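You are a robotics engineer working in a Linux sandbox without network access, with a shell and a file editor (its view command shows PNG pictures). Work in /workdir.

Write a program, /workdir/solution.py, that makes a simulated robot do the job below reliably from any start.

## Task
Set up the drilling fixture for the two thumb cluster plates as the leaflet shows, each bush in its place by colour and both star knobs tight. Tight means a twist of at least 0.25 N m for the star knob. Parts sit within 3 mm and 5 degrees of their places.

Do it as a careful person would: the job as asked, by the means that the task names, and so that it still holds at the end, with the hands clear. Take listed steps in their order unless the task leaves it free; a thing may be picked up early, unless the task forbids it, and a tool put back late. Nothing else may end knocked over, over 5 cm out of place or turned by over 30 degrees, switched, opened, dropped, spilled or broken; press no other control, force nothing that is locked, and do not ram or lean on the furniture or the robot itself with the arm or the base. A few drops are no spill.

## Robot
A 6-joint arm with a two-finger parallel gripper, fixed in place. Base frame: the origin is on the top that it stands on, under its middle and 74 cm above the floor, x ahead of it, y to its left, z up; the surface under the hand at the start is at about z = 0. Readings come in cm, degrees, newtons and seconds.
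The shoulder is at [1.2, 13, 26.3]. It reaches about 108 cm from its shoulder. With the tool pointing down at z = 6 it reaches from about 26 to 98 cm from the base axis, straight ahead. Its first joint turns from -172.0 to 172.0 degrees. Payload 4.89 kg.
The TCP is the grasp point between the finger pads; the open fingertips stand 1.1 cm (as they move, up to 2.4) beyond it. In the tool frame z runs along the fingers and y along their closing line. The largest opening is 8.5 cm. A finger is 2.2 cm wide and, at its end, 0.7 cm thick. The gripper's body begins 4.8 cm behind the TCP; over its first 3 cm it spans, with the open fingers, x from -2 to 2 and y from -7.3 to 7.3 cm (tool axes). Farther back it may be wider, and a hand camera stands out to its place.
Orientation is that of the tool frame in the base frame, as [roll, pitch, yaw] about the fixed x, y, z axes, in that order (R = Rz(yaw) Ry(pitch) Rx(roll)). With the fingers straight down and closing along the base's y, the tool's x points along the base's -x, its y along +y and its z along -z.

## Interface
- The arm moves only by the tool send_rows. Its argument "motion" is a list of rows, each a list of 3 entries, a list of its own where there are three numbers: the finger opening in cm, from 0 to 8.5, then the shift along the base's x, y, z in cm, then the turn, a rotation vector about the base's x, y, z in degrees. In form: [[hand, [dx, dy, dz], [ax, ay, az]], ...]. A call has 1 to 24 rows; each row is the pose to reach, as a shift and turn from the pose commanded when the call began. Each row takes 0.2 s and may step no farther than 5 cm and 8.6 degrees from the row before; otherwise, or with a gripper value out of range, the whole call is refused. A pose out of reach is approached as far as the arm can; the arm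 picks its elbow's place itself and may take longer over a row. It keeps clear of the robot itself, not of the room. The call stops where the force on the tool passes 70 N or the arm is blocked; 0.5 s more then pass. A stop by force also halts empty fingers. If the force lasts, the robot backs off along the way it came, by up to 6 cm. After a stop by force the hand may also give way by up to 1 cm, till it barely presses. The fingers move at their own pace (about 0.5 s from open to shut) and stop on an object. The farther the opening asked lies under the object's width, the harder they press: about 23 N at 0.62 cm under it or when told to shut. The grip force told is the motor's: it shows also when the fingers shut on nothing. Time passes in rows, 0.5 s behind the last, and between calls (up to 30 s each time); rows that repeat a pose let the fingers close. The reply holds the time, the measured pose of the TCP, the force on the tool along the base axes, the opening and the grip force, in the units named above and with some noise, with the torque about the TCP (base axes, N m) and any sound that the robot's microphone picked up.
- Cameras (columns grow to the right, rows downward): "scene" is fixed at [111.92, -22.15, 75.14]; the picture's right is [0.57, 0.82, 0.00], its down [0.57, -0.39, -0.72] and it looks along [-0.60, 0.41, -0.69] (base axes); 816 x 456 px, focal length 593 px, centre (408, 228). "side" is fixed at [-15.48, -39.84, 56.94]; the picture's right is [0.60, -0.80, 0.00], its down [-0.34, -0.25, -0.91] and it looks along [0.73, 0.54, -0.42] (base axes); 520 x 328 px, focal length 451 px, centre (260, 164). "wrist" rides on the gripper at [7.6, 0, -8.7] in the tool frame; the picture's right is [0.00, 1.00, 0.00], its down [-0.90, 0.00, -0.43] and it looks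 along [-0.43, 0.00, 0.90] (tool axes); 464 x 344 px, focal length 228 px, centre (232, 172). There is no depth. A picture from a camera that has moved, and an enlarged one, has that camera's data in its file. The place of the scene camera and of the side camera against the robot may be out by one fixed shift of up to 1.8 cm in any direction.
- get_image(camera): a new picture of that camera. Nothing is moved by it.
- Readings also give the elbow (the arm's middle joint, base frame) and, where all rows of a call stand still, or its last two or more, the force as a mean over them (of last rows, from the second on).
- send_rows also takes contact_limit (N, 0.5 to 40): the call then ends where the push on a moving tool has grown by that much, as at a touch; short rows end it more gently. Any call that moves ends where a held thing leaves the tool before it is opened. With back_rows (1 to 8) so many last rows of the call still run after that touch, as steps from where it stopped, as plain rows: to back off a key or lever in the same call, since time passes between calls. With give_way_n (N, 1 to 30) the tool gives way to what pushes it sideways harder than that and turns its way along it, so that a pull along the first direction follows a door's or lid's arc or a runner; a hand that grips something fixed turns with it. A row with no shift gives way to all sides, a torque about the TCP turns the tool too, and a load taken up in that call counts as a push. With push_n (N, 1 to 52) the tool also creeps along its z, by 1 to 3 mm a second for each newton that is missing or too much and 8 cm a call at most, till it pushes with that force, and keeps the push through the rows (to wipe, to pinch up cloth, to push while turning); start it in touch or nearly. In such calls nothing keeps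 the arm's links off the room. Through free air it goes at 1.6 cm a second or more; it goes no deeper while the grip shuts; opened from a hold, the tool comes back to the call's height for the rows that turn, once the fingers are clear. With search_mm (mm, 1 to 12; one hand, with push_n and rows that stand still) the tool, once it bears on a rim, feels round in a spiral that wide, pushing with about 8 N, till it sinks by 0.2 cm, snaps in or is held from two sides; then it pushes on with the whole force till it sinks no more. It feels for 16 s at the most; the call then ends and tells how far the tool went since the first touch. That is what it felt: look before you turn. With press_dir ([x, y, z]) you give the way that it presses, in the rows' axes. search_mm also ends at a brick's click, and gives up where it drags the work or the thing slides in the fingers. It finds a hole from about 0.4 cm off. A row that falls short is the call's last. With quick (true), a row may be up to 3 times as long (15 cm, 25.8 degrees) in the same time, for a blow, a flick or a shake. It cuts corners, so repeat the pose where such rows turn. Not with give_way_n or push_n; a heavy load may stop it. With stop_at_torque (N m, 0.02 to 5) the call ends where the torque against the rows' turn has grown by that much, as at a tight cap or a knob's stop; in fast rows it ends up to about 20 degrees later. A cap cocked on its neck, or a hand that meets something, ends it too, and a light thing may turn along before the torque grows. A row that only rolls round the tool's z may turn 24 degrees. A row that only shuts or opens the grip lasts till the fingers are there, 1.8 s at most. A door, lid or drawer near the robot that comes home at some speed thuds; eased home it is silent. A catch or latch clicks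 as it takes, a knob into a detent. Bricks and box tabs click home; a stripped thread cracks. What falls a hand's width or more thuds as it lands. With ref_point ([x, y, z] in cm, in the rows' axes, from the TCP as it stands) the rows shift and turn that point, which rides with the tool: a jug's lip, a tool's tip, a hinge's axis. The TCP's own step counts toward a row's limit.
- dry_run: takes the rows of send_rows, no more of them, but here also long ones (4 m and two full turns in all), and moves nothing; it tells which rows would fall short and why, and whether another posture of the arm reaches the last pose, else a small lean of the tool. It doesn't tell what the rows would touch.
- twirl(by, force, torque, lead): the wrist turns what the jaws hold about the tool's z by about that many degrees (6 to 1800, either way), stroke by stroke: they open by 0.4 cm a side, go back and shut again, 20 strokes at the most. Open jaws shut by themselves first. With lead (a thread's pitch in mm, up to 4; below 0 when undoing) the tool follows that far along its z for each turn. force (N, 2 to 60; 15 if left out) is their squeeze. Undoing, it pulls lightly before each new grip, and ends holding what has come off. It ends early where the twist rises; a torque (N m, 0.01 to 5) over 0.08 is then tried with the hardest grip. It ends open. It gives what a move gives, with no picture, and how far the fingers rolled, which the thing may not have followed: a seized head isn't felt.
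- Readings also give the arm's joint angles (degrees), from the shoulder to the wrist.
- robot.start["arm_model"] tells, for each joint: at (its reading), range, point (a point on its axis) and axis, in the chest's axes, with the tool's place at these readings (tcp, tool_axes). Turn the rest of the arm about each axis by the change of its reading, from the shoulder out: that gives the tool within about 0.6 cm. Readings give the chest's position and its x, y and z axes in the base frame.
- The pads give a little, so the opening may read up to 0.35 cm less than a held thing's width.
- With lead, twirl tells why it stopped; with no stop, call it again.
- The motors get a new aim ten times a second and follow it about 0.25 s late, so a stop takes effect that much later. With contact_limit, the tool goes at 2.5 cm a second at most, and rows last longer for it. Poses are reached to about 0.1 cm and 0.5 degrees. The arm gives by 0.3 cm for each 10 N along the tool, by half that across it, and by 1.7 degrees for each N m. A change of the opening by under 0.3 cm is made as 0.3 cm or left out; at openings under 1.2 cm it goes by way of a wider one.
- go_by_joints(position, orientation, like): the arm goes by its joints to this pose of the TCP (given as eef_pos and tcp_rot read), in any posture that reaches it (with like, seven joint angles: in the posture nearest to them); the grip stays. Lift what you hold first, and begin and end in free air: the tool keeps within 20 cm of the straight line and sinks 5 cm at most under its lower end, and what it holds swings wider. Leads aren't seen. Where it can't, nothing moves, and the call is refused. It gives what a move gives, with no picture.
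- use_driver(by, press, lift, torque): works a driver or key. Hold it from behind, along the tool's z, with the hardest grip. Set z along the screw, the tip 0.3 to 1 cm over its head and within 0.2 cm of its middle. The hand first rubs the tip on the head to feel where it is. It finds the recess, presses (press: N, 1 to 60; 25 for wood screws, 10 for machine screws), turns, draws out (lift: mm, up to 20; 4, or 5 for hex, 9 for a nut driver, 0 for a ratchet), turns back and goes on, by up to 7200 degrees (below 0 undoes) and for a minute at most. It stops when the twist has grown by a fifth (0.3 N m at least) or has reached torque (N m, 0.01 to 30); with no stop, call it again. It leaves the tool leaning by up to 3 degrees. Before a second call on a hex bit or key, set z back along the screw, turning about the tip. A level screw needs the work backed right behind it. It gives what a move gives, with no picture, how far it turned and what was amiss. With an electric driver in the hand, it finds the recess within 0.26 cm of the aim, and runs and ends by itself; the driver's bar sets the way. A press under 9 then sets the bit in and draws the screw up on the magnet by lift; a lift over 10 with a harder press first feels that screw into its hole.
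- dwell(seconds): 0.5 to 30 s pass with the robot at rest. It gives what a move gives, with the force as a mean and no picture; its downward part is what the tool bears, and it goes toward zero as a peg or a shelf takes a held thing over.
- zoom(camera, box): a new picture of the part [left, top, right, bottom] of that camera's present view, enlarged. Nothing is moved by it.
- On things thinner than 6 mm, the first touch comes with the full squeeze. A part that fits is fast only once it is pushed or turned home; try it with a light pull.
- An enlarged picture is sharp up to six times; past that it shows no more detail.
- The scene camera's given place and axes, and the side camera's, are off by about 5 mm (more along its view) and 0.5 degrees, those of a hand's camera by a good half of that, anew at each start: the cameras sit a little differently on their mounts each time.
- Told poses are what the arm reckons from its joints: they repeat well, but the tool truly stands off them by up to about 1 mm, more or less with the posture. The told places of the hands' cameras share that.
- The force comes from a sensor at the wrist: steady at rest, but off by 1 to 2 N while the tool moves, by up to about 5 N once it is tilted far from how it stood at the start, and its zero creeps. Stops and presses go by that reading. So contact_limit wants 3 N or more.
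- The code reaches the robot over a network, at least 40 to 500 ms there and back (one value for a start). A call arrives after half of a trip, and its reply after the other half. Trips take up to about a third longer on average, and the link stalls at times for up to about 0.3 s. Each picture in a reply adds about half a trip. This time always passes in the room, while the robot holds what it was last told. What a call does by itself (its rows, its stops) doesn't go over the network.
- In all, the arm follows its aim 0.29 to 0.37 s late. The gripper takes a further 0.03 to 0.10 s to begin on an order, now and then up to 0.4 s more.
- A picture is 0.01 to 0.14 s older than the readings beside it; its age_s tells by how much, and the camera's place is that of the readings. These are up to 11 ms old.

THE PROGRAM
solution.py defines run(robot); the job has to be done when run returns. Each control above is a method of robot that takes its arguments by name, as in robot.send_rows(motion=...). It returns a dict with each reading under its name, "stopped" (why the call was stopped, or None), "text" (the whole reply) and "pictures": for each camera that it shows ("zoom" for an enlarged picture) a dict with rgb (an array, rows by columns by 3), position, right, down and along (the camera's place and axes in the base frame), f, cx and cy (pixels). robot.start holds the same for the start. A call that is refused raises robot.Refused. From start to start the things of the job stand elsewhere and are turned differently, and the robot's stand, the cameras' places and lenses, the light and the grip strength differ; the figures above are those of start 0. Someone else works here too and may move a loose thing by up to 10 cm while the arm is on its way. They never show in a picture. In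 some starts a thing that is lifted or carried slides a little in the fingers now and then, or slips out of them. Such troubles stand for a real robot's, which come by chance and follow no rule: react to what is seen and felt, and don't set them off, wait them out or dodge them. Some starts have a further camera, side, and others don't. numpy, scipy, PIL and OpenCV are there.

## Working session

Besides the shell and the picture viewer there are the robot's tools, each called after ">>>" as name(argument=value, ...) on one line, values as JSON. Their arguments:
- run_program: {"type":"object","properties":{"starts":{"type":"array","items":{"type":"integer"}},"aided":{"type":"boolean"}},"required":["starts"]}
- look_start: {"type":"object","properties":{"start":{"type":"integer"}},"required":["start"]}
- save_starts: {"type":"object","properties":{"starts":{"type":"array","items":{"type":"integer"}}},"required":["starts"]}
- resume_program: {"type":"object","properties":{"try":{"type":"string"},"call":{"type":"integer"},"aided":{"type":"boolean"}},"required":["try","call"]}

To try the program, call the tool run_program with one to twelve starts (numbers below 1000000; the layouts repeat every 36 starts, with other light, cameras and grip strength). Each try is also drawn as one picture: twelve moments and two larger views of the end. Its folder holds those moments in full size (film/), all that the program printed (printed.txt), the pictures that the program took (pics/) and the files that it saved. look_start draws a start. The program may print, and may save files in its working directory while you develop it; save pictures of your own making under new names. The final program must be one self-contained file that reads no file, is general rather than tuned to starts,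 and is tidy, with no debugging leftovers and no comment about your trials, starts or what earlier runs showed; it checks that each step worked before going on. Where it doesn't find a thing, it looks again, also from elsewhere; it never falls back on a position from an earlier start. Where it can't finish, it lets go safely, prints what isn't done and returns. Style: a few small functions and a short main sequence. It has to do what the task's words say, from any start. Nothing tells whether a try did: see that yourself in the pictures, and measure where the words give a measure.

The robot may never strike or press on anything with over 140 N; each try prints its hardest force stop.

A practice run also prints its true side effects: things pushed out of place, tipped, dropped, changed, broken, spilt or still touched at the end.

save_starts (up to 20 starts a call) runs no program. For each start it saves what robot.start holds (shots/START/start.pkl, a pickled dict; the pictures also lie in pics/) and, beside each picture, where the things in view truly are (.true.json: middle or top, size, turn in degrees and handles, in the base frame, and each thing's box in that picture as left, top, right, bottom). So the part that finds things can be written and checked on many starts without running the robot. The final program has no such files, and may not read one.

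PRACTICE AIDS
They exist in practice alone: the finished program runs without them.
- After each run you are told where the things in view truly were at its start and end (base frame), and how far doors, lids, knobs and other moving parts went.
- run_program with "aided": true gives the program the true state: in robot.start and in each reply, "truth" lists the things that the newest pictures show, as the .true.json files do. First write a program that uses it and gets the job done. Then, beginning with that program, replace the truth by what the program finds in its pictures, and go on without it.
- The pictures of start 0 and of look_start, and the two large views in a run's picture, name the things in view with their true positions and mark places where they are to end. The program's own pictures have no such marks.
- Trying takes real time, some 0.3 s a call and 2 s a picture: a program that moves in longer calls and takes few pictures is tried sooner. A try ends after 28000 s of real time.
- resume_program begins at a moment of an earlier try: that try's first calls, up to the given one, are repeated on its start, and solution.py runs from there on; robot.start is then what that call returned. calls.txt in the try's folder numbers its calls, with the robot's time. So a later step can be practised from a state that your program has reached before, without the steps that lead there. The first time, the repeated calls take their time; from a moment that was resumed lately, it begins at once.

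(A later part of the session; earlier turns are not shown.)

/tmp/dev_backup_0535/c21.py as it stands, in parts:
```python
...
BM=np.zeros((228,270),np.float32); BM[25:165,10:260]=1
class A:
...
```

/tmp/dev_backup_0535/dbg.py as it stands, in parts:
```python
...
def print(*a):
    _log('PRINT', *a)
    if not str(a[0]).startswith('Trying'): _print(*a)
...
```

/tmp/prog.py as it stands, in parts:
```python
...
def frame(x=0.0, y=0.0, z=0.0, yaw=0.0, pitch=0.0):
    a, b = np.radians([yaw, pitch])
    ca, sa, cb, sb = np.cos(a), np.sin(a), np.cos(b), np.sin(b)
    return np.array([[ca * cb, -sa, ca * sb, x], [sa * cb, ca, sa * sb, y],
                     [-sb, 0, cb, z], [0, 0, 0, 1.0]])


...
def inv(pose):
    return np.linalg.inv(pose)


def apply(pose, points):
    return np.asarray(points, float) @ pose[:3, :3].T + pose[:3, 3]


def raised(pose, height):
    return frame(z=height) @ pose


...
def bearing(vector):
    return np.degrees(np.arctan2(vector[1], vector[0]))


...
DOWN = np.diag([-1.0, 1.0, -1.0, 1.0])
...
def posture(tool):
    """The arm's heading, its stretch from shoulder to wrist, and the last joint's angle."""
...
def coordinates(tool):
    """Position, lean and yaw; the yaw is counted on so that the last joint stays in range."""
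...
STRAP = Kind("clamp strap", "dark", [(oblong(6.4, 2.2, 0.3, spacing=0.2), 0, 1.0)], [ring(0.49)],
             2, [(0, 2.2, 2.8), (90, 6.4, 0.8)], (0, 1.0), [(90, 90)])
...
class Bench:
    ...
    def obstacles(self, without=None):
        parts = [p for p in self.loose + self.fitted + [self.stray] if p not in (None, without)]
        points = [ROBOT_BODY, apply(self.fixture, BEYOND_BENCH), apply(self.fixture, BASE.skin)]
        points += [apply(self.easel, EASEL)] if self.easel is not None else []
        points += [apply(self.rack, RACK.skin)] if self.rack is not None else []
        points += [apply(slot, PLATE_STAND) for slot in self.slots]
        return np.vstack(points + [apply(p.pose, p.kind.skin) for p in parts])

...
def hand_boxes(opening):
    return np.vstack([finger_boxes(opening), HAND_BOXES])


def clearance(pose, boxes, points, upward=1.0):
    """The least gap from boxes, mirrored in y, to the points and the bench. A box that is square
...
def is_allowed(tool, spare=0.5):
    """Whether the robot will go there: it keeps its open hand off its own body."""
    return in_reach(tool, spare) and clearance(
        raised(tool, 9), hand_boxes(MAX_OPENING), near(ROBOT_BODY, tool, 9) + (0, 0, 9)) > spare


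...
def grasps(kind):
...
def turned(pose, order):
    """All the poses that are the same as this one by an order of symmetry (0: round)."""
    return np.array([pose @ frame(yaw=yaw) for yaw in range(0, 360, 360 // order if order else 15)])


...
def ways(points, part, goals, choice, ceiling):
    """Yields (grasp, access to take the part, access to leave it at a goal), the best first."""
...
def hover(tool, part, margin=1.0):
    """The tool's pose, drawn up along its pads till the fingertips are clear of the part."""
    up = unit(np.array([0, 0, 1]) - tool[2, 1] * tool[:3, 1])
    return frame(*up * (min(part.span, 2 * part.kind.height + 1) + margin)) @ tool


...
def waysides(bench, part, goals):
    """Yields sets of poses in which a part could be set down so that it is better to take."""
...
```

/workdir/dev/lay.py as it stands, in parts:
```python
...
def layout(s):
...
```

```bash
cd /workdir/dev; cat p7_do.py p9_main.py
```

```text
# ---------------------------------------------------------------- looking

SAFE_HEIGHT = 38.0
LOOK_SHIFTS = (0.0, -9.0, 6.0)          # of the viewpoints, from one search to the next


def go_to(arm, bench, goal):
    """Goes to a pose, round whatever is in the way; False if there is no such way."""
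    for path in islice(routes(bench.obstacles(), arm.pose, goal, arm.width, arm.load), 4):
        if arm.can_follow(*path):
            for pose in path:
                arm.move(pose, 4.8 if arm.load is None else 3.5)
            return True
    return False


def travel(arm, bench, goal):
    if not go_to(arm, bench, goal):
        raise Trouble("there is no clear way")


def withdraw(arm, bench):
    """Takes the hand up to a pose high in front of the fixture."""
    travel(arm, bench, drawn_in(bench.fixture @ frame(0, -8, SAFE_HEIGHT - 6) @ DOWN, 0))


def viewpoints(arm, point, distance, yaw=None):
    """Poses in reach from which the camera looks down at a point, the steepest first."""
    outward = bearing(point - SHOULDER) if yaw is None else yaw
    for lean, turn in product((8, 0, 18, -8, -16, 28, -24, -32, -40), (0, -40, 40, -90, 90)):
        tool = viewpoint(point, distance, outward + turn, lean)
        if in_reach(tool, 1.5) and arm.can_follow(tool):
            yield tool


def look_from_high(arm, point, distance, yaw=None):
    """Goes over everything to a view of this point, and takes pictures."""
    for tool in viewpoints(arm, point, distance, yaw):
        tool = at_height(tool, max(tool[2, 3], SAFE_HEIGHT - 6))
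        if in_reach(tool, 0.5):
            arm.move(tool)
            return True
    return False


def find_fixture(arm, camera, shift):
    """Looks for the base where the scene camera is aimed, and then all round there."""
    scene = arm.robot.start["pictures"]["scene"]
    along = np.array(scene["along"])
    aim = scene["position"] - along * scene["position"][2] / along[2]
    around = frame(*aim, bearing(aim - SHOULDER)) @ frame(y=shift)
    arm.move(at_height(arm.pose, SAFE_HEIGHT))
    arm.move(frame(*(apply(around, (-8, 0, SAFE_HEIGHT)) - arm.pose[:3, 3]) * 0.6) @ arm.pose)
    pictures = []
    for offset in [(0, 0, 0), (-22, 0, 0), (12, 0, 0), (-10, -22, 0), (-10, 15, 0)]:
        if look_from_high(arm, apply(around, offset), 52):
            pictures += camera.wide()
            camera.bench = bench_colour(pictures)
            view = TopView(pictures, camera.bench, raised(around, BASE_TOP), (110, 110), 3)
            for _, spot, _ in sightings(view, BASE, 0.72):
                pose, share = fit(BASE, at_height(spot, 0), pictures, (1, 1, 0.5, 0, 0, 5), 1.0)
                if share > 0.45:
                    ahead = pose[:3, 0] @ (pose[:3, 3] - SHOULDER) > 0
                    return at_height(pose, 0) @ frame(yaw=0 if ahead else 180)
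    raise Trouble("the fixture's base was not found")


def survey(arm, bench, shift):
    """Looks over the whole work area, and notes the easel and the loose parts."""
    camera, pictures = bench.camera, []
    arm.grip(MAX_OPENING)
    if bench.easel is not None:
        withdraw(arm, bench)
    for x, y in ((-24, 0), (2, 0), (27, 0), (37, 26), (35, -26), (10, -30), (-24, -26)):
        if y == 0 or not any(p.shows(apply(bench.fixture, (x, y, 0))) for p in pictures):
            aim = apply(bench.fixture, (min(x, 27) + shift / 3, 0.65 * y + shift, 0))
            if look_from_high(arm, aim, 45, bearing(bench.fixture[:, 0])):
                pictures += camera.wide()
    return pictures


def take_stock(bench, pictures):
    colour = bench.camera.bench = bench_colour(pictures)
    bench.map = TopView(pictures, colour, bench.fixture, (90, 76), 3)
    if bench.easel is None:
        bench.easel = find_easel(bench.map)
    if bench.easel is None:
        raise Trouble("the leaflet was not found")
    bench.update(TopView(pictures, colour, raised(bench.fixture, VIEW_HEIGHT), (90, 76), 5))


def calibrate(arm, bench, overview):
    """Measures the base's pose and the error of the camera's mount, from three sides."""
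    camera, pictures, seen = bench.camera, [], []
    corners = BASE.hull[::25]
    for x, yaw, lean in ((7, 60, 5), (0, -10, 15), (-7, -80, 5)):
        point = apply(bench.fixture, (x, 0, BASE_TOP))
        tool = viewpoint(point, 26, bearing(bench.fixture[:, 0]) + yaw, lean)
        travel(arm, bench, tool)
        pair = camera.wide()
        pose, _ = fit(BASE, bench.fixture, pair, (1, 1, 0.5, 0, 0, 5), 1.2)
        pose, share = fit(BASE, pose, pair, (1, 1, 0.5, 0, 0, 5), 0.6)
        pictures += pair
        seen += [(pair[0].told, apply(pair[0].to_camera @ pose, corners))] if share > 0.5 else []

    def misses(x):
        points = apply(bench.fixture @ frame(x[0], x[1], 0, x[2]), corners)
        error = twist(x[3:6], x[6:])
        return np.concatenate([x[3:]] + [(apply(inv(told @ error), points) - there).ravel()
                                         for told, there in seen])
    x = least_squares(misses, np.zeros(9)).x
    pose, pictures = bench.fixture @ frame(x[0], x[1], 0, x[2]), pictures + overview
    for picture in pictures:
        picture.correct(twist(x[3:6], x[6:]))
    mount_freedom = (0.3, 0.3, 0.4, 0.3, 0.3, 0.3)
    for span in (0.25, 0.12):
        pose, share = fit(BASE, pose, pictures, (1, 1, 0, 0, 0, 3), span, mount_freedom)
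    if share < 0.6:
        raise Trouble("the fixture's base could not be measured")
    bench.fixture, camera.error = pose, inv(pictures[0].told) @ pictures[0].camera


def has_room(bench, tool):
    return is_allowed(tool, 1.5) and clearance(tool, hand_boxes(MAX_OPENING), bench.obstacles()) > 2


def look_near(arm, bench, point):
    """Looks down at a point from nearby, and returns the loose parts around it."""
    for tool in viewpoints(arm, point, 30):
        if has_room(bench, tool) and go_to(arm, bench, tool):
            camera, centre = bench.camera, frame(point[0], point[1], VIEW_HEIGHT)
            return bench.update(TopView([camera.ahead()], camera.bench, centre, (36, 36), 6))
    return []


def look_around(arm, bench, point):
    """Pictures of a point's surroundings from three sides."""
    outward, pictures = bearing(point - SHOULDER), []
    tools = [viewpoint(point, 28, outward + turn, lean)
             for turn, lean in product(range(-90, 91, 30), (-32, -22, -12, 8, 26))]
    tools = [tool for tool in tools if has_room(bench, tool)]

    def merit(tool):
        eye = (tool @ CAMERA_MOUNT)[:3, 3]
        spread = min([length(eye - picture.eye) for picture in pictures] + [15])
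        turn = length(turn_of(tool @ inv(arm.pose)))
        return spread - abs(length((eye - point)[:2]) - 9) / 2 - turn / 60
    while tools and len(pictures) < 3:
        if go_to(arm, bench, tools.pop(int(np.argmax([merit(tool) for tool in tools])))):
            pictures.append(bench.camera.ahead())
    return pictures


def hunt(arm, bench, kind, point):
    """Searches round a point for a part that may lie anyhow; what it finds is the stray then."""
    point = np.array([point[0], point[1], 2.0])
    arm.grip(MAX_OPENING)
    pictures = look_around(arm, bench, point)
    bench.stray = bench.search(kind, point, pictures) if len(pictures) > 1 else None
    return bench.stray


def known_parts(arm, bench, kind):
    """Yields the known loose parts of a kind, each one just seen from nearby."""
    known = [part.middle for part in bench.loose if part.kind is kind]
    for point in sorted(known, key=lambda p: length(p - bench.fixture[:3, 3])):
        found = [part for part in look_near(arm, bench, point) if part.kind is kind]
        part = min(found, key=lambda part: length(part.middle - point), default=None)
        if part is not None and part.share < 0.65:
            bench.forget(part)
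            part = hunt(arm, bench, kind, part.middle)
        if part is not None:
            yield part


def locate(arm, bench, kind):
    """Yields parts of a kind: the stray first, then those known, then what a new search finds."""
    if bench.stray is not None and hunt(arm, bench, kind, bench.stray.middle):
        yield bench.stray
    yield from known_parts(arm, bench, kind)
    for shift in LOOK_SHIFTS:
        take_stock(bench, survey(arm, bench, shift))
        yield from known_parts(arm, bench, kind)
        spots = list(apply(bench.fixture, [(-8, 0, 0), (8, 0, 0), (26, 0, 0)])) if shift < 0 else []
        for spot in bench.odd_spots(kind)[:3] + spots:
            if hunt(arm, bench, kind, spot):
                yield bench.stray


# ---------------------------------------------------------------- handling

def lower(arm, tool, force, step=0.3):
    """Goes down to a pose or till it touches; returns the height that is still missing."""
    arm.glide(tool, step, contact_limit=force)
    return arm.pose[2, 3] - tool[2, 3]


def is_holding(arm):
    return arm.load is not None and abs(arm.width - arm.load.take.width + 0.1) < 0.4


def check_hold(arm):
    if not is_holding(arm):
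        raise Trouble(f"the {arm.load.kind.name} is not in the hand")


def take_hold(arm, bench, part, take):
    kind = part.kind
    arm.opening = min(MAX_OPENING, take.opening + 2.0)
    travel(arm, bench, hover(take.tool, part))
    may_turn = kind.order > 0 or 10 < tilt_of(part.pose) < 170
    pose, share = fit(kind, take.pose, [bench.camera.close_up(kind, take.pose)],
                      (1, 1, 0, 0, 0, 10 * may_turn), 0.5)
    if share < (0.45 if apart(pose, take.pose) < 0.25 else 0.68):
        raise Trouble(f"the {kind.name} is no longer where it was")
    bench.forget(part)
    bench.stray = Part(kind, pose)
    tool = pose @ inv(take.pose) @ take.tool
    arm.opening = take.opening
    arm.move(hover(tool, part, 0.7))
    if lower(arm, tool, 6, 0.45) > 0.15:
        bench.failed_grasps.add(take.style)
        raise Trouble(f"the fingers met something beside the {kind.name}")
    arm.grip(0.0)
    arm.load, bench.stray = Load(kind, inv(arm.pose) @ pose, take), None
    check_hold(arm)


def lift(arm):
    arm.move(raised(arm.pose, LIFT), 0.7)
    check_hold(arm)


def look_in_hand(arm, bench):
    """Measures how the part sits in the hand now."""
    load, kind = arm.load, arm.load.kind
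    check_hold(arm)
    picture = bench.camera.close_up(kind, arm.pose @ load.pose)
    guess = picture.tool @ load.pose
    pose, share = fit(kind, guess, [picture], (0.3, 0.3, 0, 0, 0, 3 * bool(kind.order)), 0.3)
    slid, slid_share = fit(kind, guess, [picture], FREE, 0.8)
    if slid_share > share + (0.25 if share > 0.55 else 0.1):
        pose, share = slid, slid_share
    if share > 0.45:
        load.pose = inv(picture.tool) @ pose


def line_up(arm, bench, goal, entry):
    """Holds the part just over its pin or hole; returns the tool's pose for its seat."""
    look_in_hand(arm, bench)
    tool = goal @ inv(arm.load.pose)
    for _ in range(2):
        arm.move(raised(tool, entry + 0.5 - goal[2, 3]))
    return tool


def seat(arm, bench, goal, entry):
    """Lowers the held part over its pin or into its hole."""
    for _ in range(3):
        tool = line_up(arm, bench, goal, entry)
        if lower(arm, raised(tool, -0.1), 8) > 0.35 and is_holding(arm):
            arm.send([arm.pose] * 3, push_n=10, search_mm=4, press_dir=[0, 0, -1])
        check_hold(arm)
        if arm.pose[2, 3] - tool[2, 3] < np.clip((entry - goal[2, 3]) / 2, 0.25, 0.8):
            return
        arm.move(at_height(arm.pose, tool[2, 3] + entry + 0.8 - goal[2, 3]), 0.7)
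    raise Trouble(f"the {arm.load.kind.name} does not go into its place")


def start_thread(arm, bench, goal, entry):
    """Sets the held knob on its stud and turns it, till a light pull shows that it has caught."""
    for search in ({}, {"search_mm": 3}, {"search_mm": 5}):
        lower(arm, line_up(arm, bench, goal, entry), 5, 0.2)
        arm.send([arm.pose] * 3, push_n=8, **search)
        check_hold(arm)
        arm.send([arm.pose @ frame(yaw=turn) for turn in (20, 40, 60, 60)], push_n=6)
        screwed = arm.pose
        arm.move(raised(screwed, 0.15))
        arm.glide(raised(screwed, 0.8), 0.2, contact_limit=5)
        if arm.pose[2, 3] < screwed[2, 3] + 0.3:
            return
    raise Trouble("the star knob does not catch on its thread")


def tighten(arm, goal):
    """Screws the knob that is held on its stud down till it is tight, or else takes it off."""
    check_hold(arm)
    seated = (goal @ inv(arm.load.pose))[2, 3]
    missing = arm.pose[2, 3] - seated
    for _ in range(9):
        missing -= arm.twirl(1800, KNOB_TORQUE)
        tight = "torque asked for" in arm.text
        if tight and min(missing, arm.pose[2, 3] - seated) < 0.5:
            return
        if tight or arm.width < 1 or arm.pose[2, 3] < seated - 0.8:
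            break
    for _ in range(4):
        if not is_holding(arm):
            arm.twirl(-1800, 2 * KNOB_TORQUE)
    raise Trouble("the star knob does not run down to its seat")


def let_go(arm, bench, opening):
    """Opens the fingers and draws them clear. What they held is the stray then."""
    if arm.load is not None:
        bench.stray, arm.load = Part(arm.load.kind, arm.pose @ arm.load.pose), None
    arm.grip(opening)
    arm.glide(raised(arm.pose, 4.0), 1.5)


def set_down(arm, bench, access):
    tool = access.pose @ inv(arm.load.pose)
    travel(arm, bench, raised(tool, LIFT))
    lower(arm, raised(tool, -0.1), 4)
    let_go(arm, bench, access.opening)


def free_hand(arm, bench):
    """After a trouble: a part that is still held goes back to where it was taken."""
    try:
        if is_holding(arm):
            return set_down(arm, bench, arm.load.take)
    except Trouble:
        if is_holding(arm):
            lower(arm, at_height(arm.pose, 0), 4)
    return let_go(arm, bench, max(arm.width, 1.0) + 0.6)


def slide_along_stand(arm, bench, plate):
    """Slides a plate along its stand, away from where the hand has no room to take it."""
    for first, last in pushes(bench, plate):
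        arm.grip(PUSH_OPENING)
        above = hover(first, plate)
        if arm.can_follow(raised(last, 8), above, first, last) and go_to(arm, bench, above):
            bench.forget(plate)
            bench.stray = plate
            if lower(arm, first, 6) > 0.15 or arm.glide(last, 0.5, contact_limit=10):
                raise Trouble("the plate does not slide")
            bench.stray = Part(PLATE, last @ inv(first) @ plate.pose)
            arm.move(hover(last, plate, 2.0), 1.0)
            return True
    return False


def make_handy(arm, bench, part, goals):
    """Brings a part to where, or into the way in which, it can be taken for fitting."""
    if part.kind is PLATE and len(bench.slots) == 2 and slide_along_stand(arm, bench, part):
        return True
    for places in waysides(bench, part, goals):
        way = plan(arm, bench, part, places, LIFT)
        if way is not None:
            take_hold(arm, bench, part, way[0])
            lift(arm)
            set_down(arm, bench, way[1])
            return True
    return False


def carry_out(arm, bench, part, way, entry):
    """Takes a part and fits it; True if that has shown it to be in its place."""
    take, leave = way
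    on_stud = part.kind is KNOB and is_at(part.pose, leave.pose, 1.5)
    take_hold(arm, bench, part, take)
    if not on_stud:
        lift(arm)
        travel(arm, bench, at_height(leave.pose, entry + 1.2) @ inv(arm.load.pose))
    if part.kind is not KNOB:
        seat(arm, bench, leave.pose, entry)
    else:
        if not on_stud:
            start_thread(arm, bench, leave.pose, entry)
        tighten(arm, leave.pose)
    let_go(arm, bench, leave.opening)
    return part.kind is KNOB


def bring(arm, bench, kind, goal, entry):
    """Brings a part of this kind to its place, or at least to where it is better to take.
    True if it is known to be in its place."""
    goals, height = turned(goal, 0 if kind is KNOB else kind.order), entry + 1.2 - goal[2, 3]
    ceiling = {PIN: 13.0, PLATE: 7.0}.get(kind, 8.0)
    for part in locate(arm, bench, kind):
        if kind is not KNOB and any(is_at(part.pose, pose, 0.3) for pose in goals):
            return True
        way = plan(arm, bench, part, goals, height, kind is KNOB, ceiling)
        if way is None and make_handy(arm, bench, part, goals):
            return False
        way = way or plan(arm, bench, part, goals, height, kind is KNOB)
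        if way is not None:
            return carry_out(arm, bench, part, way, entry)
    raise Impasse(f"no {kind.name} was found that can be taken")


def is_at(pose, goal, height):
    return (apart(pose, goal) < 0.45 and abs(pose[2, 3] - goal[2, 3]) < height and tilt_of(pose) < 8
            and (length(turn_of(pose @ inv(goal))) < 20 or height > 1))


def is_seen_at(bench, goal):
    """Whether the part that has just left the hand is seen in its place."""
    part = bench.stray
    if part is None or part.kind is KNOB or apart(part.pose, goal) > 0.8:
        return False
    pose, share = fit(part.kind, goal, [bench.camera.close_up(part.kind, goal)])
    return share > (0.72 if part.kind is PLATE else 0.5) and apart(pose, goal) < 0.45


# ---------------------------------------------------------------- the job

def measure_bench(arm, shift):
    """Finds and measures everything on the bench."""
    camera = Camera(arm)
    bench = Bench(camera, find_fixture(arm, camera, shift))
    overview = survey(arm, bench, shift)
    take_stock(bench, overview)
    calibrate(arm, bench, overview)
    bench.easel, bench.slots = None, []
    take_stock(bench, overview)
    return bench


def prepare(arm):
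    for shift in LOOK_SHIFTS:
        try:
            return measure_bench(arm, shift)
        except Trouble as trouble:
            print(f"Looking again: {trouble}.")
    raise Trouble("the bench could not be made out")


def do_step(arm, bench, kind, goal, entry):
    for _ in range(10):
        try:
            done = bring(arm, bench, kind, goal, entry)
        except Impasse:
            raise
        except Trouble as trouble:
            print(f"Trying again: {trouble}.")
            free_hand(arm, bench)
            done = False
        if done or is_seen_at(bench, goal):
            bench.stray, bench.failed_grasps = None, set()
            bench.fitted.append(Part(kind, goal))
            return
    raise Trouble(f"the {kind.name} could not be fitted")


def run(robot):
    arm = Arm(robot)
    steps = [(kind, frame(x, y, z), entry) for kind, places, z, entry in LEAFLET for x, y in places]
    try:
        bench = prepare(arm)
        while steps:
            kind, place, entry = steps[0]
            do_step(arm, bench, kind, bench.fixture @ place, entry)
            steps.pop(0)
    except Trouble as trouble:
        print(f"Stopped: {trouble}. Not fitted: {', '.join(kind.name for kind, _, _ in steps)}.")
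    arm.glide(at_height(arm.pose, max(arm.pose[2, 3], 24)), 4.8)
```

```bash
cd /workdir/dev; cat p5_bench.py; cat lay.py; cat c35.py
```

```text
# ---------------------------------------------------------------- what stands on the bench

VIEW_HEIGHT = 1.2
PROPPED = [(tilt, 0) for tilt in (-38, -26, -14, 14, 26, 38)]       # a long part with one end up
WORK_AREA = np.array([(-40.0, -36.0), (42.0, 34.0)])
ROBOT_BODY = surface([(oblong(26.0, 34.7, 0.1, 2.5, -4.15, 0.6), 6.5, 10),
                      (ring(10.0, *SHOULDER[:2]), 10, 34)], 1.0)
EASEL_HALF, EASEL_RISE = 21.2, np.array([0, 15.5, 27.0])
EASEL = sheet((-EASEL_HALF, 0, 0), (2 * EASEL_HALF, 0, 0), EASEL_RISE)
BEYOND_BENCH = np.vstack([sheet((49, -10, 0), (0, 50, 0), (0, 0, 28), 1.5),
                          sheet((-60, 40.5, 0), (120, 0, 0), (0, 0, 60), 2.0)])


def find_easel(view):
    """The middle of the leaflet's foot: paper behind it, bare bench before and beside it."""
    grid = np.stack(np.meshgrid(np.arange(-25, 25.01, 1 / view.scale),
                                np.arange(-5, 5.01, 1 / view.scale)), -1)
    best = (0.0, None)
    for yaw in range(-8, 9):
        u, v = np.moveaxis(grid @ frame(yaw=yaw)[:2, :2], -1, 0)
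        paper = (abs(u) < EASEL_HALF) & (v > 0) & (v < 1.2)
        bare = (abs(u) < EASEL_HALF + 2) & (abs(v) < 1.2) & ~paper
        score = sum(cv2.filter2D(view.classes[colour], -1, (mask / mask.sum()).astype(np.float32))
                    for colour, mask in (("grey", paper), ("bench", bare))) / 2
        score[:int(view.size[1] / 2 + 8 * view.scale)] = 0
        if score.max() > best[0]:
            cell = np.unravel_index(score.argmax(), score.shape)[::-1]
            best = score.max(), view.pose @ frame(*apply(inv(view.pose), view.points(cell)), yaw)
    return best[1] if best[0] > 0.7 else None


class Bench:
    """The fixture, the leaflet's easel, the rack, the plates' stand, and the parts.

    stray: the part that has last left the hand, at the pose where it is thought to be
    failed_grasps: the styles of grasp that have not worked in the present step
    """

    def __init__(self, camera, fixture):
        self.camera, self.fixture = camera, fixture
        self.easel = self.rack = self.map = self.stray = None
        self.loose, self.fitted, self.slots, self.failed_grasps = [], [], [], set()

    def obstacles(self, without=None):
        parts = [p for p in self.loose + self.fitted + [self.stray] if p not in (None, without)]
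        points = [ROBOT_BODY, apply(self.fixture, BEYOND_BENCH), apply(self.fixture, BASE.skin)]
        points += [apply(self.easel, EASEL)] if self.easel is not None else []
        points += [apply(self.rack, RACK.skin)] if self.rack is not None else []
        points += [apply(slot, PLATE_STAND) for slot in self.slots]
        return np.vstack(points + [apply(p.pose, p.kind.skin) for p in parts])

    def forget(self, part):
        self.loose, self.stray = [p for p in self.loose if p is not part], None

    def in_work_area(self, point, picture):
        """Whether a sighting lies on the bench, and not on the leaflet or the platform."""
        x, y, _ = apply(inv(self.fixture), point)
        ray = point + np.linspace(0, 0.7, 50)[:, None] * (picture.eye - point)
        u, v, z = apply(inv(self.easel), ray).T
        on_leaflet = (abs(u) < EASEL_HALF) & (v * EASEL_RISE[2] > z * EASEL_RISE[1])
        on_platform = (ray[:, 0] < 15.5) & (abs(ray[:, 1] + 4.2) < 17.4) & (ray[:, 2] < 10)
        return ((WORK_AREA[0] < (x, y)).all() and ((x, y) < WORK_AREA[1]).all()
                and not on_leaflet.any() and not on_platform.any())

    def on_rack(self, point):
        return self.rack is not None and covers(Part(RACK, self.rack), point)

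    def supports(self, kind, point):
        """The heights at which a part's foot may be here."""
        if self.on_rack(point):
            return [FOOT_ON_RACK.get(kind, RACK.height)]
        return [1.4, 0.0] if kind is PLATE else [0.0]

    def identify(self, kind, spot, picture):
        """The best pose for a part that was sighted at this spot, and how well it fits."""
        point, yaw = spot[:3, 3], bearing(spot[:, 0])
        turns = {1: (0, 180), 6: (0, 20, 40)}.get(kind.order, (0,))
        poses = [stance(kind, picture.shifted(point, z + kind.height), z, yaw + turn)
                 for z in self.supports(kind, point) for turn in turns]
        fits = [fit(kind, pose, [picture], span=0.6) for pose in poses]
        if max(share for _, share in fits) < 0.8:
            point = picture.shifted(point, kind.radius)
            fits += [fit(kind, stance(kind, point, 0, yaw, rest), [picture], span=0.6)
                     for rest in kind.rests for yaw in range(0, 360, 30)]
        return max(fits, key=lambda result: result[1] - 0.08 * (tilt_of(result[0]) > 10))

    def find_rack(self, view):
        guesses = [(at_height(spot, 0), picture) for _, spot, picture in sightings(view, RACK, 0.7)]
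        guesses += [(self.rack, p) for p in view.pictures if self.rack is not None]
        for guess, picture in guesses:
            pose, share = fit(RACK, guess, [picture], span=0.8)
            if share > 0.75:
                self.rack = pose
                return

    def standing_pins(self, view):
        for x, y in RACK_SPOTS if self.rack is not None else []:
            pin = Part(PIN, self.rack @ frame(x, y, FOOT_ON_RACK[PIN]))
            picture, top = view.picture_at(pin.middle), apply(pin.pose, [0, 0, PIN.height])
            if picture and view.share("grey", picture.shifted(top, VIEW_HEIGHT), 0.2) > 0.25:
                yield Part(PIN, pin.pose, fit(PIN, pin.pose, [picture], (0.3, 0.3, 0, 0, 0, 0))[1])

    def sighted_parts(self, view):
        """The loose parts in a top view. Of small ones at one spot, the best fit counts."""
        found = [Part(BASE, self.fixture)]
        for kind in KINDS[:-1]:
            for score, spot, picture in sightings(view, kind):
                point = spot[:3, 3]
                rivals = [part for part in found if covers(part, point)]
                is_rack = kind is BOARD and self.on_rack(point)
                if is_rack or any(rival.kind.radius > 1.5 for rival in rivals):
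                    continue
                if self.in_work_area(point, picture):
                    part = Part(kind, *self.identify(kind, spot, picture))
                    if part.share > max([1.2 - score] + [rival.share for rival in rivals]):
                        found = [other for other in found if other not in rivals] + [part]
        return found[1:] + [pin for pin in self.standing_pins(view)
                            if not any(covers(part, pin.middle) for part in found)]

    def update(self, view):
        """Takes in what a top view shows, and returns the loose parts in it."""
        self.find_rack(view)
        found = self.sighted_parts(view)
        self.loose = found + [old for old in self.loose
                              if not view.shows(apply(old.pose, old.kind.hull))
                              and not any(covers(new, old.middle) for new in found)]
        for part in found:
            on_stand = part.kind is PLATE and part.pose[2, 3] > 1
            is_new = len(self.slots) < 2 and all(apart(part.pose, slot) > 7 for slot in self.slots)
            if on_stand and is_new:
                self.slots.append(part.pose)
        return found

    def resting_points(self, kind, point):
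        """Points all round this one, at the heights where something could bear such a part."""
        step = 0.6 if kind.radius > 5 else 0.3
        grid = np.array(list(product(np.arange(-10, 10.1, step), repeat=2))) + point[:2]
        known = self.obstacles(without=self.stray)
        known = known[(abs(known[:, :2] - point[:2]) < 19).all(1) & (known[:, 2] < 7)]

        def cells(spots):
            return tuple(np.round((spots[:, :2] - point[:2]) / 0.3).astype(int).T + 64)
        heights = np.zeros((128, 128), np.float32)
        np.maximum.at(heights, cells(known), known[:, 2])
        levels = [cv2.dilate(heights, np.ones((size, size)))[cells(grid)]
                  for size in (2, int(kind.radius / 0.2))]
        levels += [0 * levels[0], (levels[0] + levels[1]) / 2][:1 + (kind.radius > 3)]
        points = np.unique(np.vstack([np.c_[grid, z.round(1)] for z in levels]), axis=0)
        return points[~self.is_taken(kind, points + kind.middle)]

    def is_taken(self, kind, points):
        """Whether a known part of about this size has its middle there."""
        middles = [part.middle for part in self.loose + self.fitted
                   if abs(part.kind.radius / kind.radius - 1) < 0.2]
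        return (length(points[..., None, :] - np.reshape(middles, (-1, 3))) < 0.9).any(-1)

    def search(self, kind, point, pictures):
        """A part near this point that is none of those known, however it lies; or None."""
        evidence = [Evidence(picture, kind, self.camera.bench) for picture in pictures]
        supports = self.resting_points(kind, point)
        poses = rough_poses(kind, [(0, 0), *kind.rests], evidence, supports)
        if kind.radius > 3:
            poses += rough_poses(kind, PROPPED, evidence, supports[supports[:, 2] < 3.2], 8)
        results = [refine(kind, pose, evidence, may_tilt)
                   for pose, may_tilt in product(poses, (False, True))]
        results = [(part, merit) for part, merit in results
                   if part.share > 0.5 and not self.is_taken(kind, part.middle)]
        part, merit = max(results, key=lambda result: result[1], default=(None, 0))
        return part if merit > 0.85 else None

    def odd_spots(self, kind):
        """Places in the map with something of this part's size that is not known."""
        view = self.map
        _, _, stats, centres = cv2.connectedComponentsWithStats(
            (view.seen - view.classes["bench"] > 0.5).astype(np.uint8))
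        size = kind.half[0] * max(kind.half[1], kind.height) * view.scale ** 2
        areas = stats[:, cv2.CC_STAT_AREA] / size
        return [spot for spot in view.points(centres[(areas > 0.8) & (areas < 10)])
                if self.in_work_area(spot, view.picture_at(spot) or view.pictures[0])
                and all(length((spot - part.middle)[:2]) > 2.5 for part in self.loose)]


def covers(part, point):
    """Whether a point lies within a part's outline, as seen from above."""
    offset = apply(inv(frame(*part.middle, bearing(part.pose[:, 0]))), point)[:2]
    return (abs(offset) < part.kind.half + 0.3).all()
"""Truth-based benches for offline planning."""
from devlib import *
import os,re
os.chdir('/workdir'); from tr import truth; os.chdir('/workdir/dev')
def _truth(s):
    os.chdir('/workdir'); T=truth(s); os.chdir('/workdir/dev'); return T
def fixture_of(s):
    for f in sorted(glob.glob(f'/workdir/runs/0*_start{s}/log.txt'))[::-1]:
        t=open(f).read(); m=re.search(r' cal \[\s*(\S+)\s+(\S+)\s+\S+\s*\] (\S+)',t); e=re.findall(r'easel \[\s*(\S+)\s+(\S+)',t)
        if m and len(e)>1: return frame(float(m[1]),float(m[2]),0,float(m[3])),(float(e[1][0]),float(e[1][1]))
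    E=pickle.load(open('cal.pkl','rb'))
    if str(s) in E: return E[str(s)][0],None
    return None,None
def pose_of(t):
    kind=NAMED[t['name']]
    return kind,stance(kind,np.array(t['centre'],float),t['foot_top_z'][0],t['yaw'],(t['tilt'],0))
def layout(s):
    T=_truth(s); F,e=fixture_of(s)
    parts=[Part(*pose_of(t)) for t in T]
    on=np.array([p.middle for p in parts if p.kind in (PIN,WASHER)]); yaw=[t['yaw'] for t in T if t['name']=='locating pin'][0]
    if F is None:
        F={18:frame(52,-25.8,0,-45),19:frame(59.9,18.5,0,0),28:frame(60,23.5),29:frame(18.5,-45,0,-90),30:frame(55,23.5),31:frame(60,18.5),32:frame(52,-25.8,0,-45),33:frame(55,23.5),35:frame(60,23.5)}[s]
    B=Bench(type('C',(),{})(),F); B.loose=parts
    B.easel=F@frame(*(e or (0,19.5)))
    B.rack=frame(*on.mean(0)[:2],0,yaw)@frame(0,-2.2)
    return B
if __name__=='__main__':
    ims=[]
    for s in range(20):
        B=layout(s); im=np.full((330,330,3),255,np.uint8); F=B.fixture
        def px(p): q=apply(inv(F),p); return np.c_[(q[:,0]+60)*3,(50-q[:,1])*3].astype(np.int32)
        def poly(p,c): cv2.polylines(im,[px(p)],True,c,1)
        poly(np.array([(-10.5,-21.5,0),(15.5,-21.5,0),(15.5,13.2,0),(-10.5,13.2,0)]),(0,0,0))
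        cv2.circle(im,tuple(px(np.array([[6,0,0]]))[0].tolist()),3,(0,0,0))
        for k,P in [(BASE,F),(RACK,B.rack)]+[(p.kind,p.pose) for p in B.loose]:
            poly(apply(P,np.c_[k.outline,0*k.outline[:,0]]),COL.get(k.colour,(200,150,0)) if k.colour!='grey' else (120,120,120))
        poly(apply(B.easel,[(-21,0,0),(21,0,0)]),(0,150,0))
        cv2.putText(im,f'{s} {F[0,3]:.0f},{F[1,3]:.0f},{bearing(F[:,0]):.0f}',(2,12),0,0.45,(0,0,0)); ims.append(im[:260])
        print(s,F[:2,3].round(1),round(bearing(F[:,0])),'rack',apply(inv(F),B.rack[:3,3])[:2].round(1),'plates',[(apply(inv(F),p.middle)[:2].round(1).tolist(),round(wrap(bearing((inv(F)@p.pose)[:,0])))) for p in B.loose if p.kind is PLATE],[round(wrap(bearing((inv(F)@p.pose)[:,0]))) for p in B.loose if p.kind in(BOARD,TEMPLATE)])
    cv2.imwrite('/tmp/d.png',np.vstack([np.hstack(ims[i:i+5]) for i in range(0,20,5)])[...,::-1])
# map of where a loose part can be taken
from c21 import *
rng=np.random.default_rng(int(sys.argv[1])); t0=time.time()
while time.time()-t0<float(sys.argv[2]):
    s=int(rng.choice([0,5,6,7,22,34,26,1,2,4,24])); B=layout(s); T=B.fixture
    kind=[STRAP,STRAP,KNOB,GOLD_BUSH][rng.integers(4)]
    xy=np.array([rng.uniform(14,39),rng.uniform(14,33)]); ex=apply(inv(T),B.easel[:3,3])
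    if xy[0]<ex[0]+21.2+4 and xy[1]>ex[1]-3: continue
    part=Part(kind,T@frame(*xy,0,rng.uniform(0,180))); r=length((part.middle-SHOULDER)[:2])
    if r>100.5: continue
    B.loose=[p for p in B.loose if p.kind is not kind and p.kind.radius<5 and length(p.middle-part.middle)>7]+[part]
    B.map=type('M',(),dict(classes={'bench':BM},scale=3,points=lambda s,c:apply(B.fixture,np.c_[(c-np.array([134.5,113.5]))/3,0*c[:,0]])))()
    k,pl,z,entry=[l for l in LEAFLET if l[0] is kind][0]; goals=turned(T@frame(*pl[0],z),0 if kind is KNOB else kind.order)
    a=A(); a.pose=frame(*T[:2,3],25,bearing(T[:,0]))@DOWN; t=time.time()
    w=plan(a,B,part,goals,entry+1.2-z,kind is KNOB,8.0); how='direct'
    if not w:
        how='relay'
        for g in waysides(B,part,goals):
            w=plan(a,B,part,g,2.0)
            if w: break
    print('ok  ' if w else 'FAIL',how,s,kind.name,xy.round(1),'beside %.1f behind %.1f'%(xy[0]-ex[0]-21.2,xy[1]-ex[1]),'yaw %.0f'%bearing((inv(T)@part.pose)[:,0]),'r %.0f'%r,'%.0fs'%(time.time()-t),flush=True)
```

```bash
cd /workdir/dev; cat > c36.py <<'E'
from c21 import *
B=layout(34); T=B.fixture
B.map=type('M',(),dict(classes={'bench':BM},scale=3,points=lambda s,c:apply(B.fixture,np.c_[(c-np.array([134.5,113.5]))/3,0*c[:,0]])))()
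part=[p for p in B.loose if p.kind is STRAP and p.middle[1]>40][0]
print('part',apply(inv(T),part.middle).round(1),bearing((inv(T)@part.pose)[:,0]),'easel',apply(inv(T),B.easel[:3,3]).round(1),T[:3,3])
goal=T@frame(9.8,0,4.3); goals=turned(goal,2)
pts=B.obstacles(without=part)
a=A(); a.pose=frame(*T[:2,3],25,0)@DOWN
G=next(waysides(B,part,goals))
for n,(g,take,leave) in enumerate(ways(pts,part,G,grasps(STRAP),13)):
  if n>3: break
  print('==',g.style,take.cost,take.opening,coordinates(take.tool).round(1))
  h=hover(take.tool,part)
  print('hover',coordinates(h).round(1))
  if n==0:
   for z in np.arange(0,24,1.5):
    t_=raised(take.tool,z)
    print(round(t_[2,3],1),np.round(posture(t_)),is_allowed(t_,.2),np.array([clearance(t_,b[None],pts) for b in hand_boxes(take.opening)]).round(1))
E
python3 c36.py
```

```text
part [31.  29.3  0.5] -51.94 easel [ 3.2 17.8  0. ] [54.96 18.53  0.  ]
== ((90, 6.4, 0.8), 6, -0.6) 0.7478359969589158 7.6000000000000005 [  86.3   48.1    2.1    3.7   -4.7    0.  -142. ]
hover [  86.3   48.1    4.1    3.7   -4.7    0.  -142. ]
2.1 [ 22.  80. 164.] True [0.6 1.3 3.4 3.2 1.7 0.8 3.1 0.6]
3.6 [ 22.  80. 164.] True [2.1 2.8 3.4 3.2 1.8 0.5 3.1 0.7]
5.1 [ 22.  80. 164.] True [3.6 4.3 3.4 3.2 1.9 0.5 3.  0.8]
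6.6 [ 22.  80. 164.] True [4.6 4.7 3.4 3.2 2.  0.5 3.  1. ]
8.1 [ 22.  80. 164.] True [4.6 4.8 3.4 2.8 2.1 0.6 3.1 1.2]
9.6 [ 22.  80. 164.] True [4.6 4.8 3.4 2.4 2.2 0.8 3.1 1.5]
11.1 [ 22.  81. 164.] True [4.6 4.9 3.4 2.  2.3 0.9 3.  1.9]
12.6 [ 22.  81. 164.] True [4.4 4.7 3.4 1.6 2.4 1.3 3.  2.3]
14.1 [ 22.  81. 164.] True [4.  4.3 3.  1.3 2.5 1.8 3.  2.8]
15.6 [ 22.  81. 164.] True [3.6 3.9 2.7 1.  2.6 2.4 3.1 4.2]
17.1 [ 22.  81. 164.] True [3.2 3.5 2.3 0.6 2.8 2.9 3.1 5.6]
18.6 [ 22.  82. 164.] False [2.8 3.1 1.9 0.3 3.  3.2 3.  6.6]
20.1 [ 22.  82. 164.] False [2.5 2.7 1.5 0.5 3.3 3.7 3.  6.6]
21.6 [ 22.  82. 164.] False [2.2 2.3 1.1 0.6 3.7 4.3 3.1 6.6]
23.1 [ 22.  83. 164.] False [2.2 2.1 1.3 0.8 4.3 4.8 3.1 6.7]
24.6 [ 22.  83. 164.] False [2.4 2.1 1.4 2.  5.7 5.2 3.  6.6]
== ((90, 6.4, 0.8), 6, -1.2) 0.748176865774951 7.6000000000000005 [  86.8   48.4    2.1    3.7   -4.7    0.  -142. ]
hover [  86.8   48.4    4.1    3.7   -4.7    0.  -142. ]
== ((90, 6.4, 0.8), 6, -0.6) 0.7478288232249832 7.6000000000000005 [  86.3   48.1    2.2    3.7   -4.7    0.  -142. ]
hover [  86.3   48.1    4.2    3.7   -4.7    0.  -142. ]
== ((90, 6.4, 0.8), 6, -1.2) 0.7481697850647631 7.6000000000000005 [  86.8   48.4    2.2    3.7   -4.7    0.  -142. ]
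hover [  86.8   48.4    4.2    3.7   -4.7    0.  -142. ]
```

```bash
cd /workdir/dev; cat p3_parts.py | sed -n 45,140p; sed -n 40,60p p4_see.py; sed -n 60,80p p2_pic.py
```

```text
    return corner + np.array(list(product(u, v))) @ np.array([side, other_side])


class Kind:
    """A kind of part: stacked prisms (outline, bottom, top) and the holes in its top face.

    order: the order of its symmetry about z, 0 for a round part
    sides: how it can be gripped: the fingers' turn, their opening, the side's half length
    flank: the heights between which the pads should bear
    rests: its other ways of lying, as its tilt and its turn about its own axis
    """

    def __init__(self, name, colour, solids, holes, order, sides=(), flank=None, rests=()):
        self.name, self.colour, self.solids, self.holes = name, colour, solids, holes
        self.order, self.sides, self.flank, self.rests = order, sides, flank, rests
        self.height = solids[-1][2]
        self.middle = np.array([0, 0, self.height / 2])
        self.outline = max((s[0] for s in solids), key=lambda o: length(o).max())
        self.half, self.radius = self.outline.max(0), length(self.outline).max()
        self.hull = np.vstack([np.c_[o, np.full(len(o), z)] for o, *zs in solids for z in zs])
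        self.skin = surface(solids)
        self.marks = [(hole, self.height) for hole in holes]
        self.core = np.array([(0.75 * x, 0.75 * y, (bottom + top) / 2)
                              for o, bottom, top in solids for x, y in o[::len(o) // 8]])


class Part:
    """A part at a pose, and the share of its edges that a picture showed there."""

    def __init__(self, kind, pose, share=1.0):
        self.kind, self.pose, self.share = kind, pose, share
        self.middle = apply(pose, kind.middle)
        self.span = np.ptp(apply(pose, kind.hull)[:, 2])


def stance(kind, spot, support, yaw, rest=(0, 0)):
    """The pose of a part that rests at this height, with its middle over the spot."""
    pose = frame(yaw=yaw, pitch=rest[0]) @ frame(yaw=rest[1])
    low = apply(pose, kind.hull)[:, 2].min() if rest[0] else 0
    return frame(*(spot[:2] - apply(pose, kind.middle)[:2]), support - low) @ pose


PIN_HOLES = [(-5.6, 1.4), (5.4, -1.3)]
GOLD_HOLES = [(-3.6, -1.3), (3.0, 1.3)]
BLACK_HOLES = [(-1.4, 1.3), (0.8, -1.3)]
KEY_HOLES = [(-3.5, 1.0), (-1.4, -0.9), (0.8, 1.0), (3.0, -0.9), (5.5, 1.2)]
STUDS = [(-9.8, 0.0), (9.8, 0.0)]
RACK_SPOTS = list(product((-6, -2, 2, 6), (-2.2, 2.2)))
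BASE_TOP, STUD_TOP, PIN_TOP, PITCH_MM = 1.7, 6.8, 5.2, 1.25
KNOB_TORQUE = 0.4

BASE = Kind("fixture base", "grey", [(oblong(27.2, 9.6, 0.5), 0, BASE_TOP)],
            [ring(0.53, *p) for p in PIN_HOLES], 1)
BASE.marks += [(ring(0.31, *p), STUD_TOP) for p in STUDS]
BASE.skin = surface(BASE.solids + [(ring(0.4, *p), BASE_TOP, STUD_TOP) for p in STUDS]
                    + [(oblong(1.5, 3.2, 0.1, x, 0), BASE_TOP, 4.9) for x in (-12.4, 12.4)]
                    + [(ring(0.7, *p), BASE_TOP, 2.3) for p in product((-12.3, 12.3), (-3.6, 3.6))])
RACK = Kind("rack", "wood", [(oblong(16.0, 8.4, 0.5), 0, 1.4)], [], 2)
PLATE_STAND = surface([(oblong(1.2, 9.0, 0.1, x, 0), -1.4, 0) for x in (-4.5, 4.5)])

LONG_SIDES = [(0, 5.6, 7), (180, 5.6, 7)]
PIN = Kind("locating pin", "grey", [(ring(0.5), 0.15, 4.3), (ring(0.35), 4.79, 4.8)], [],
           0, [(0, 1.0, 0)], (2.6, 4.2), [(90, 0)])
BOARD = Kind("backing board", "wood", [(oblong(15.6, 5.6, 0.05), 0, 0.9)],
             [ring(0.54, *p) for p in PIN_HOLES], 1, LONG_SIDES, (0, 0.9))
PLATE = Kind("thumb cluster plate", "grey", [(oblong(15.6, 5.6, 0.8), 0, 0.3)],
             [ring(0.54, *p) for p in PIN_HOLES] + [oblong(1.4, 1.4, 0.02, *p) for p in KEY_HOLES],
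             1, LONG_SIDES, (-0.25, 0.3))
TEMPLATE = Kind("drill template", "red", [(oblong(15.6, 5.6, 0.4), 0, 1.0)],
                [ring(0.54, *p) for p in PIN_HOLES]
                + [ring(0.62, *p) for p in GOLD_HOLES + BLACK_HOLES], 1, LONG_SIDES, (0, 1.0))
BUSH_BODY = [(ring(0.56), 0.1, 1.0), (ring(0.975), 1.0, 1.9)]
BUSH_GRIP = 0, [(0, 1.95, 0)], (0.85, 1.9), [(63, 0), (90, 0), (180, 0)]
GOLD_BUSH = Kind("gold bush", "gold", BUSH_BODY, [ring(0.39)], *BUSH_GRIP)
BLACK_BUSH = Kind("black bush", "dark", BUSH_BODY, [ring(0.29)], *BUSH_GRIP)
STRAP = Kind("clamp strap", "dark", [(oblong(6.4, 2.2, 0.3, spacing=0.2), 0, 1.0)], [ring(0.49)],
             2, [(0, 2.2, 2.8), (90, 6.4, 0.8)], (0, 1.0), [(90, 90)])
WASHER = Kind("clamp washer", "grey", [(ring(1.115), 0, 0.4)], [ring(0.485)],
              0, [(0, 2.25, 0)], (-0.2, 0.4))
KNOB = Kind("star knob", "yellow", [(ring(1.1), 0, 1.3), (star(), 1.3, 2.6)], [],
            6, [(0, 3.75, 0.72), (30, 4.0, 0.3)], (1.2, 2.6), [(59, 30), (90, 30), (180, 0)])
KINDS = [TEMPLATE, BOARD, PLATE, KNOB, STRAP, GOLD_BUSH, BLACK_BUSH, WASHER, PIN]
FOOT_ON_RACK = {PIN: 0.6, GOLD_BUSH: 0.6, BLACK_BUSH: 0.6, WASHER: 2.0}

# The leaflet's steps: the part, the places, its foot's height there, and the height of the
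# pin, stud or rim that its foot meets on the way down.
LEAFLET = [(PIN, PIN_HOLES, 0.4, 1.8),
           (BOARD, [(0, 0)], 1.8, PIN_TOP),
           (PLATE, [(0, 0)], 2.7, PIN_TOP),
           (PLATE, [(0, 0)], 3.0, PIN_TOP),
           (TEMPLATE, [(0, 0)], 3.3, PIN_TOP),
           (GOLD_BUSH, GOLD_HOLES, 3.4, 4.3),
           (BLACK_BUSH, BLACK_HOLES, 3.4, 4.3),
           (STRAP, STUDS, 4.3, STUD_TOP),
           (WASHER, STUDS, 5.3, STUD_TOP),
           (KNOB, STUDS, 5.7, STUD_TOP)]
        cv2.circle(best, (int(column), int(row)), int((kind.half[1] + 0.9) * view.scale), 0, -1)
    return found


def finger_boxes(opening):
    """Boxes (low corner, high corner) round the finger on the tool's +y side, and the palm."""
    y, tip = opening / 2, tip_reach(opening)
    return np.array([[(-1.1, y, tip - 3.8), (1.1, y + 0.7, tip)],
                     [(-0.8, y + 0.7, tip - 3.8), (0.8, y + 1.35, tip - 0.7)],
                     [(-1.5, y, tip - 6.2), (1.5, y + 3.1, tip - 3.5)],
                     [(-1.95, 0, -9.0), (1.95, 6.3 + opening / 8.5, tip - 6.2)]])


def behind_fingers(picture, points):
    eye, points = apply(inv(picture.tool), picture.eye), apply(inv(picture.tool), points)
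    points[:, 1] = abs(points[:, 1])
    boxes = finger_boxes(picture.opening)[:3] + np.array([-0.15, 0.15])[:, None]
    along = (boxes[None] - eye) / (points - eye + 1e-9)[:, None, None]
    enter, leave = along.min(2).max(2), along.max(2).min(2)
    return ((enter < leave) & (enter < 1) & (leave > 0)).any(1)

        reply = self.arm.robot.zoom(camera="wrist", box=[float(side) for side in box])
        return Picture(reply["pictures"]["zoom"], self.arm.width, self.error)

    def ahead(self):
        return self.take(94, 0, 370, CLEAR_ROWS)

    def wide(self):
        return [self.take(0, 0, 276, CLEAR_ROWS), self.take(188, 0, 464, CLEAR_ROWS)]

    def close_up(self, kind, pose):
        """A picture that is enlarged to this part and a margin round it."""
        points = apply(inv(self.arm.pose @ CAMERA_MOUNT @ self.error) @ pose, kind.hull)
        pixels = points[:, :2] / points[:, 2:] * FOCAL + PICTURE / 2
        size = (np.ptp(pixels, axis=0) + 3.0 * FOCAL / points[:, 2].mean()) / PICTURE
        half = PICTURE / 2 * np.clip(size.max(), 0.25, 1)
        middle = np.clip((pixels.min(0) + pixels.max(0)) / 2, half, PICTURE - half)
        return self.take(*(middle - half), *(middle + half))


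def viewpoint(point, distance, yaw, lean):
    """The tool's pose from which the camera has this point amid its clear rows."""
```

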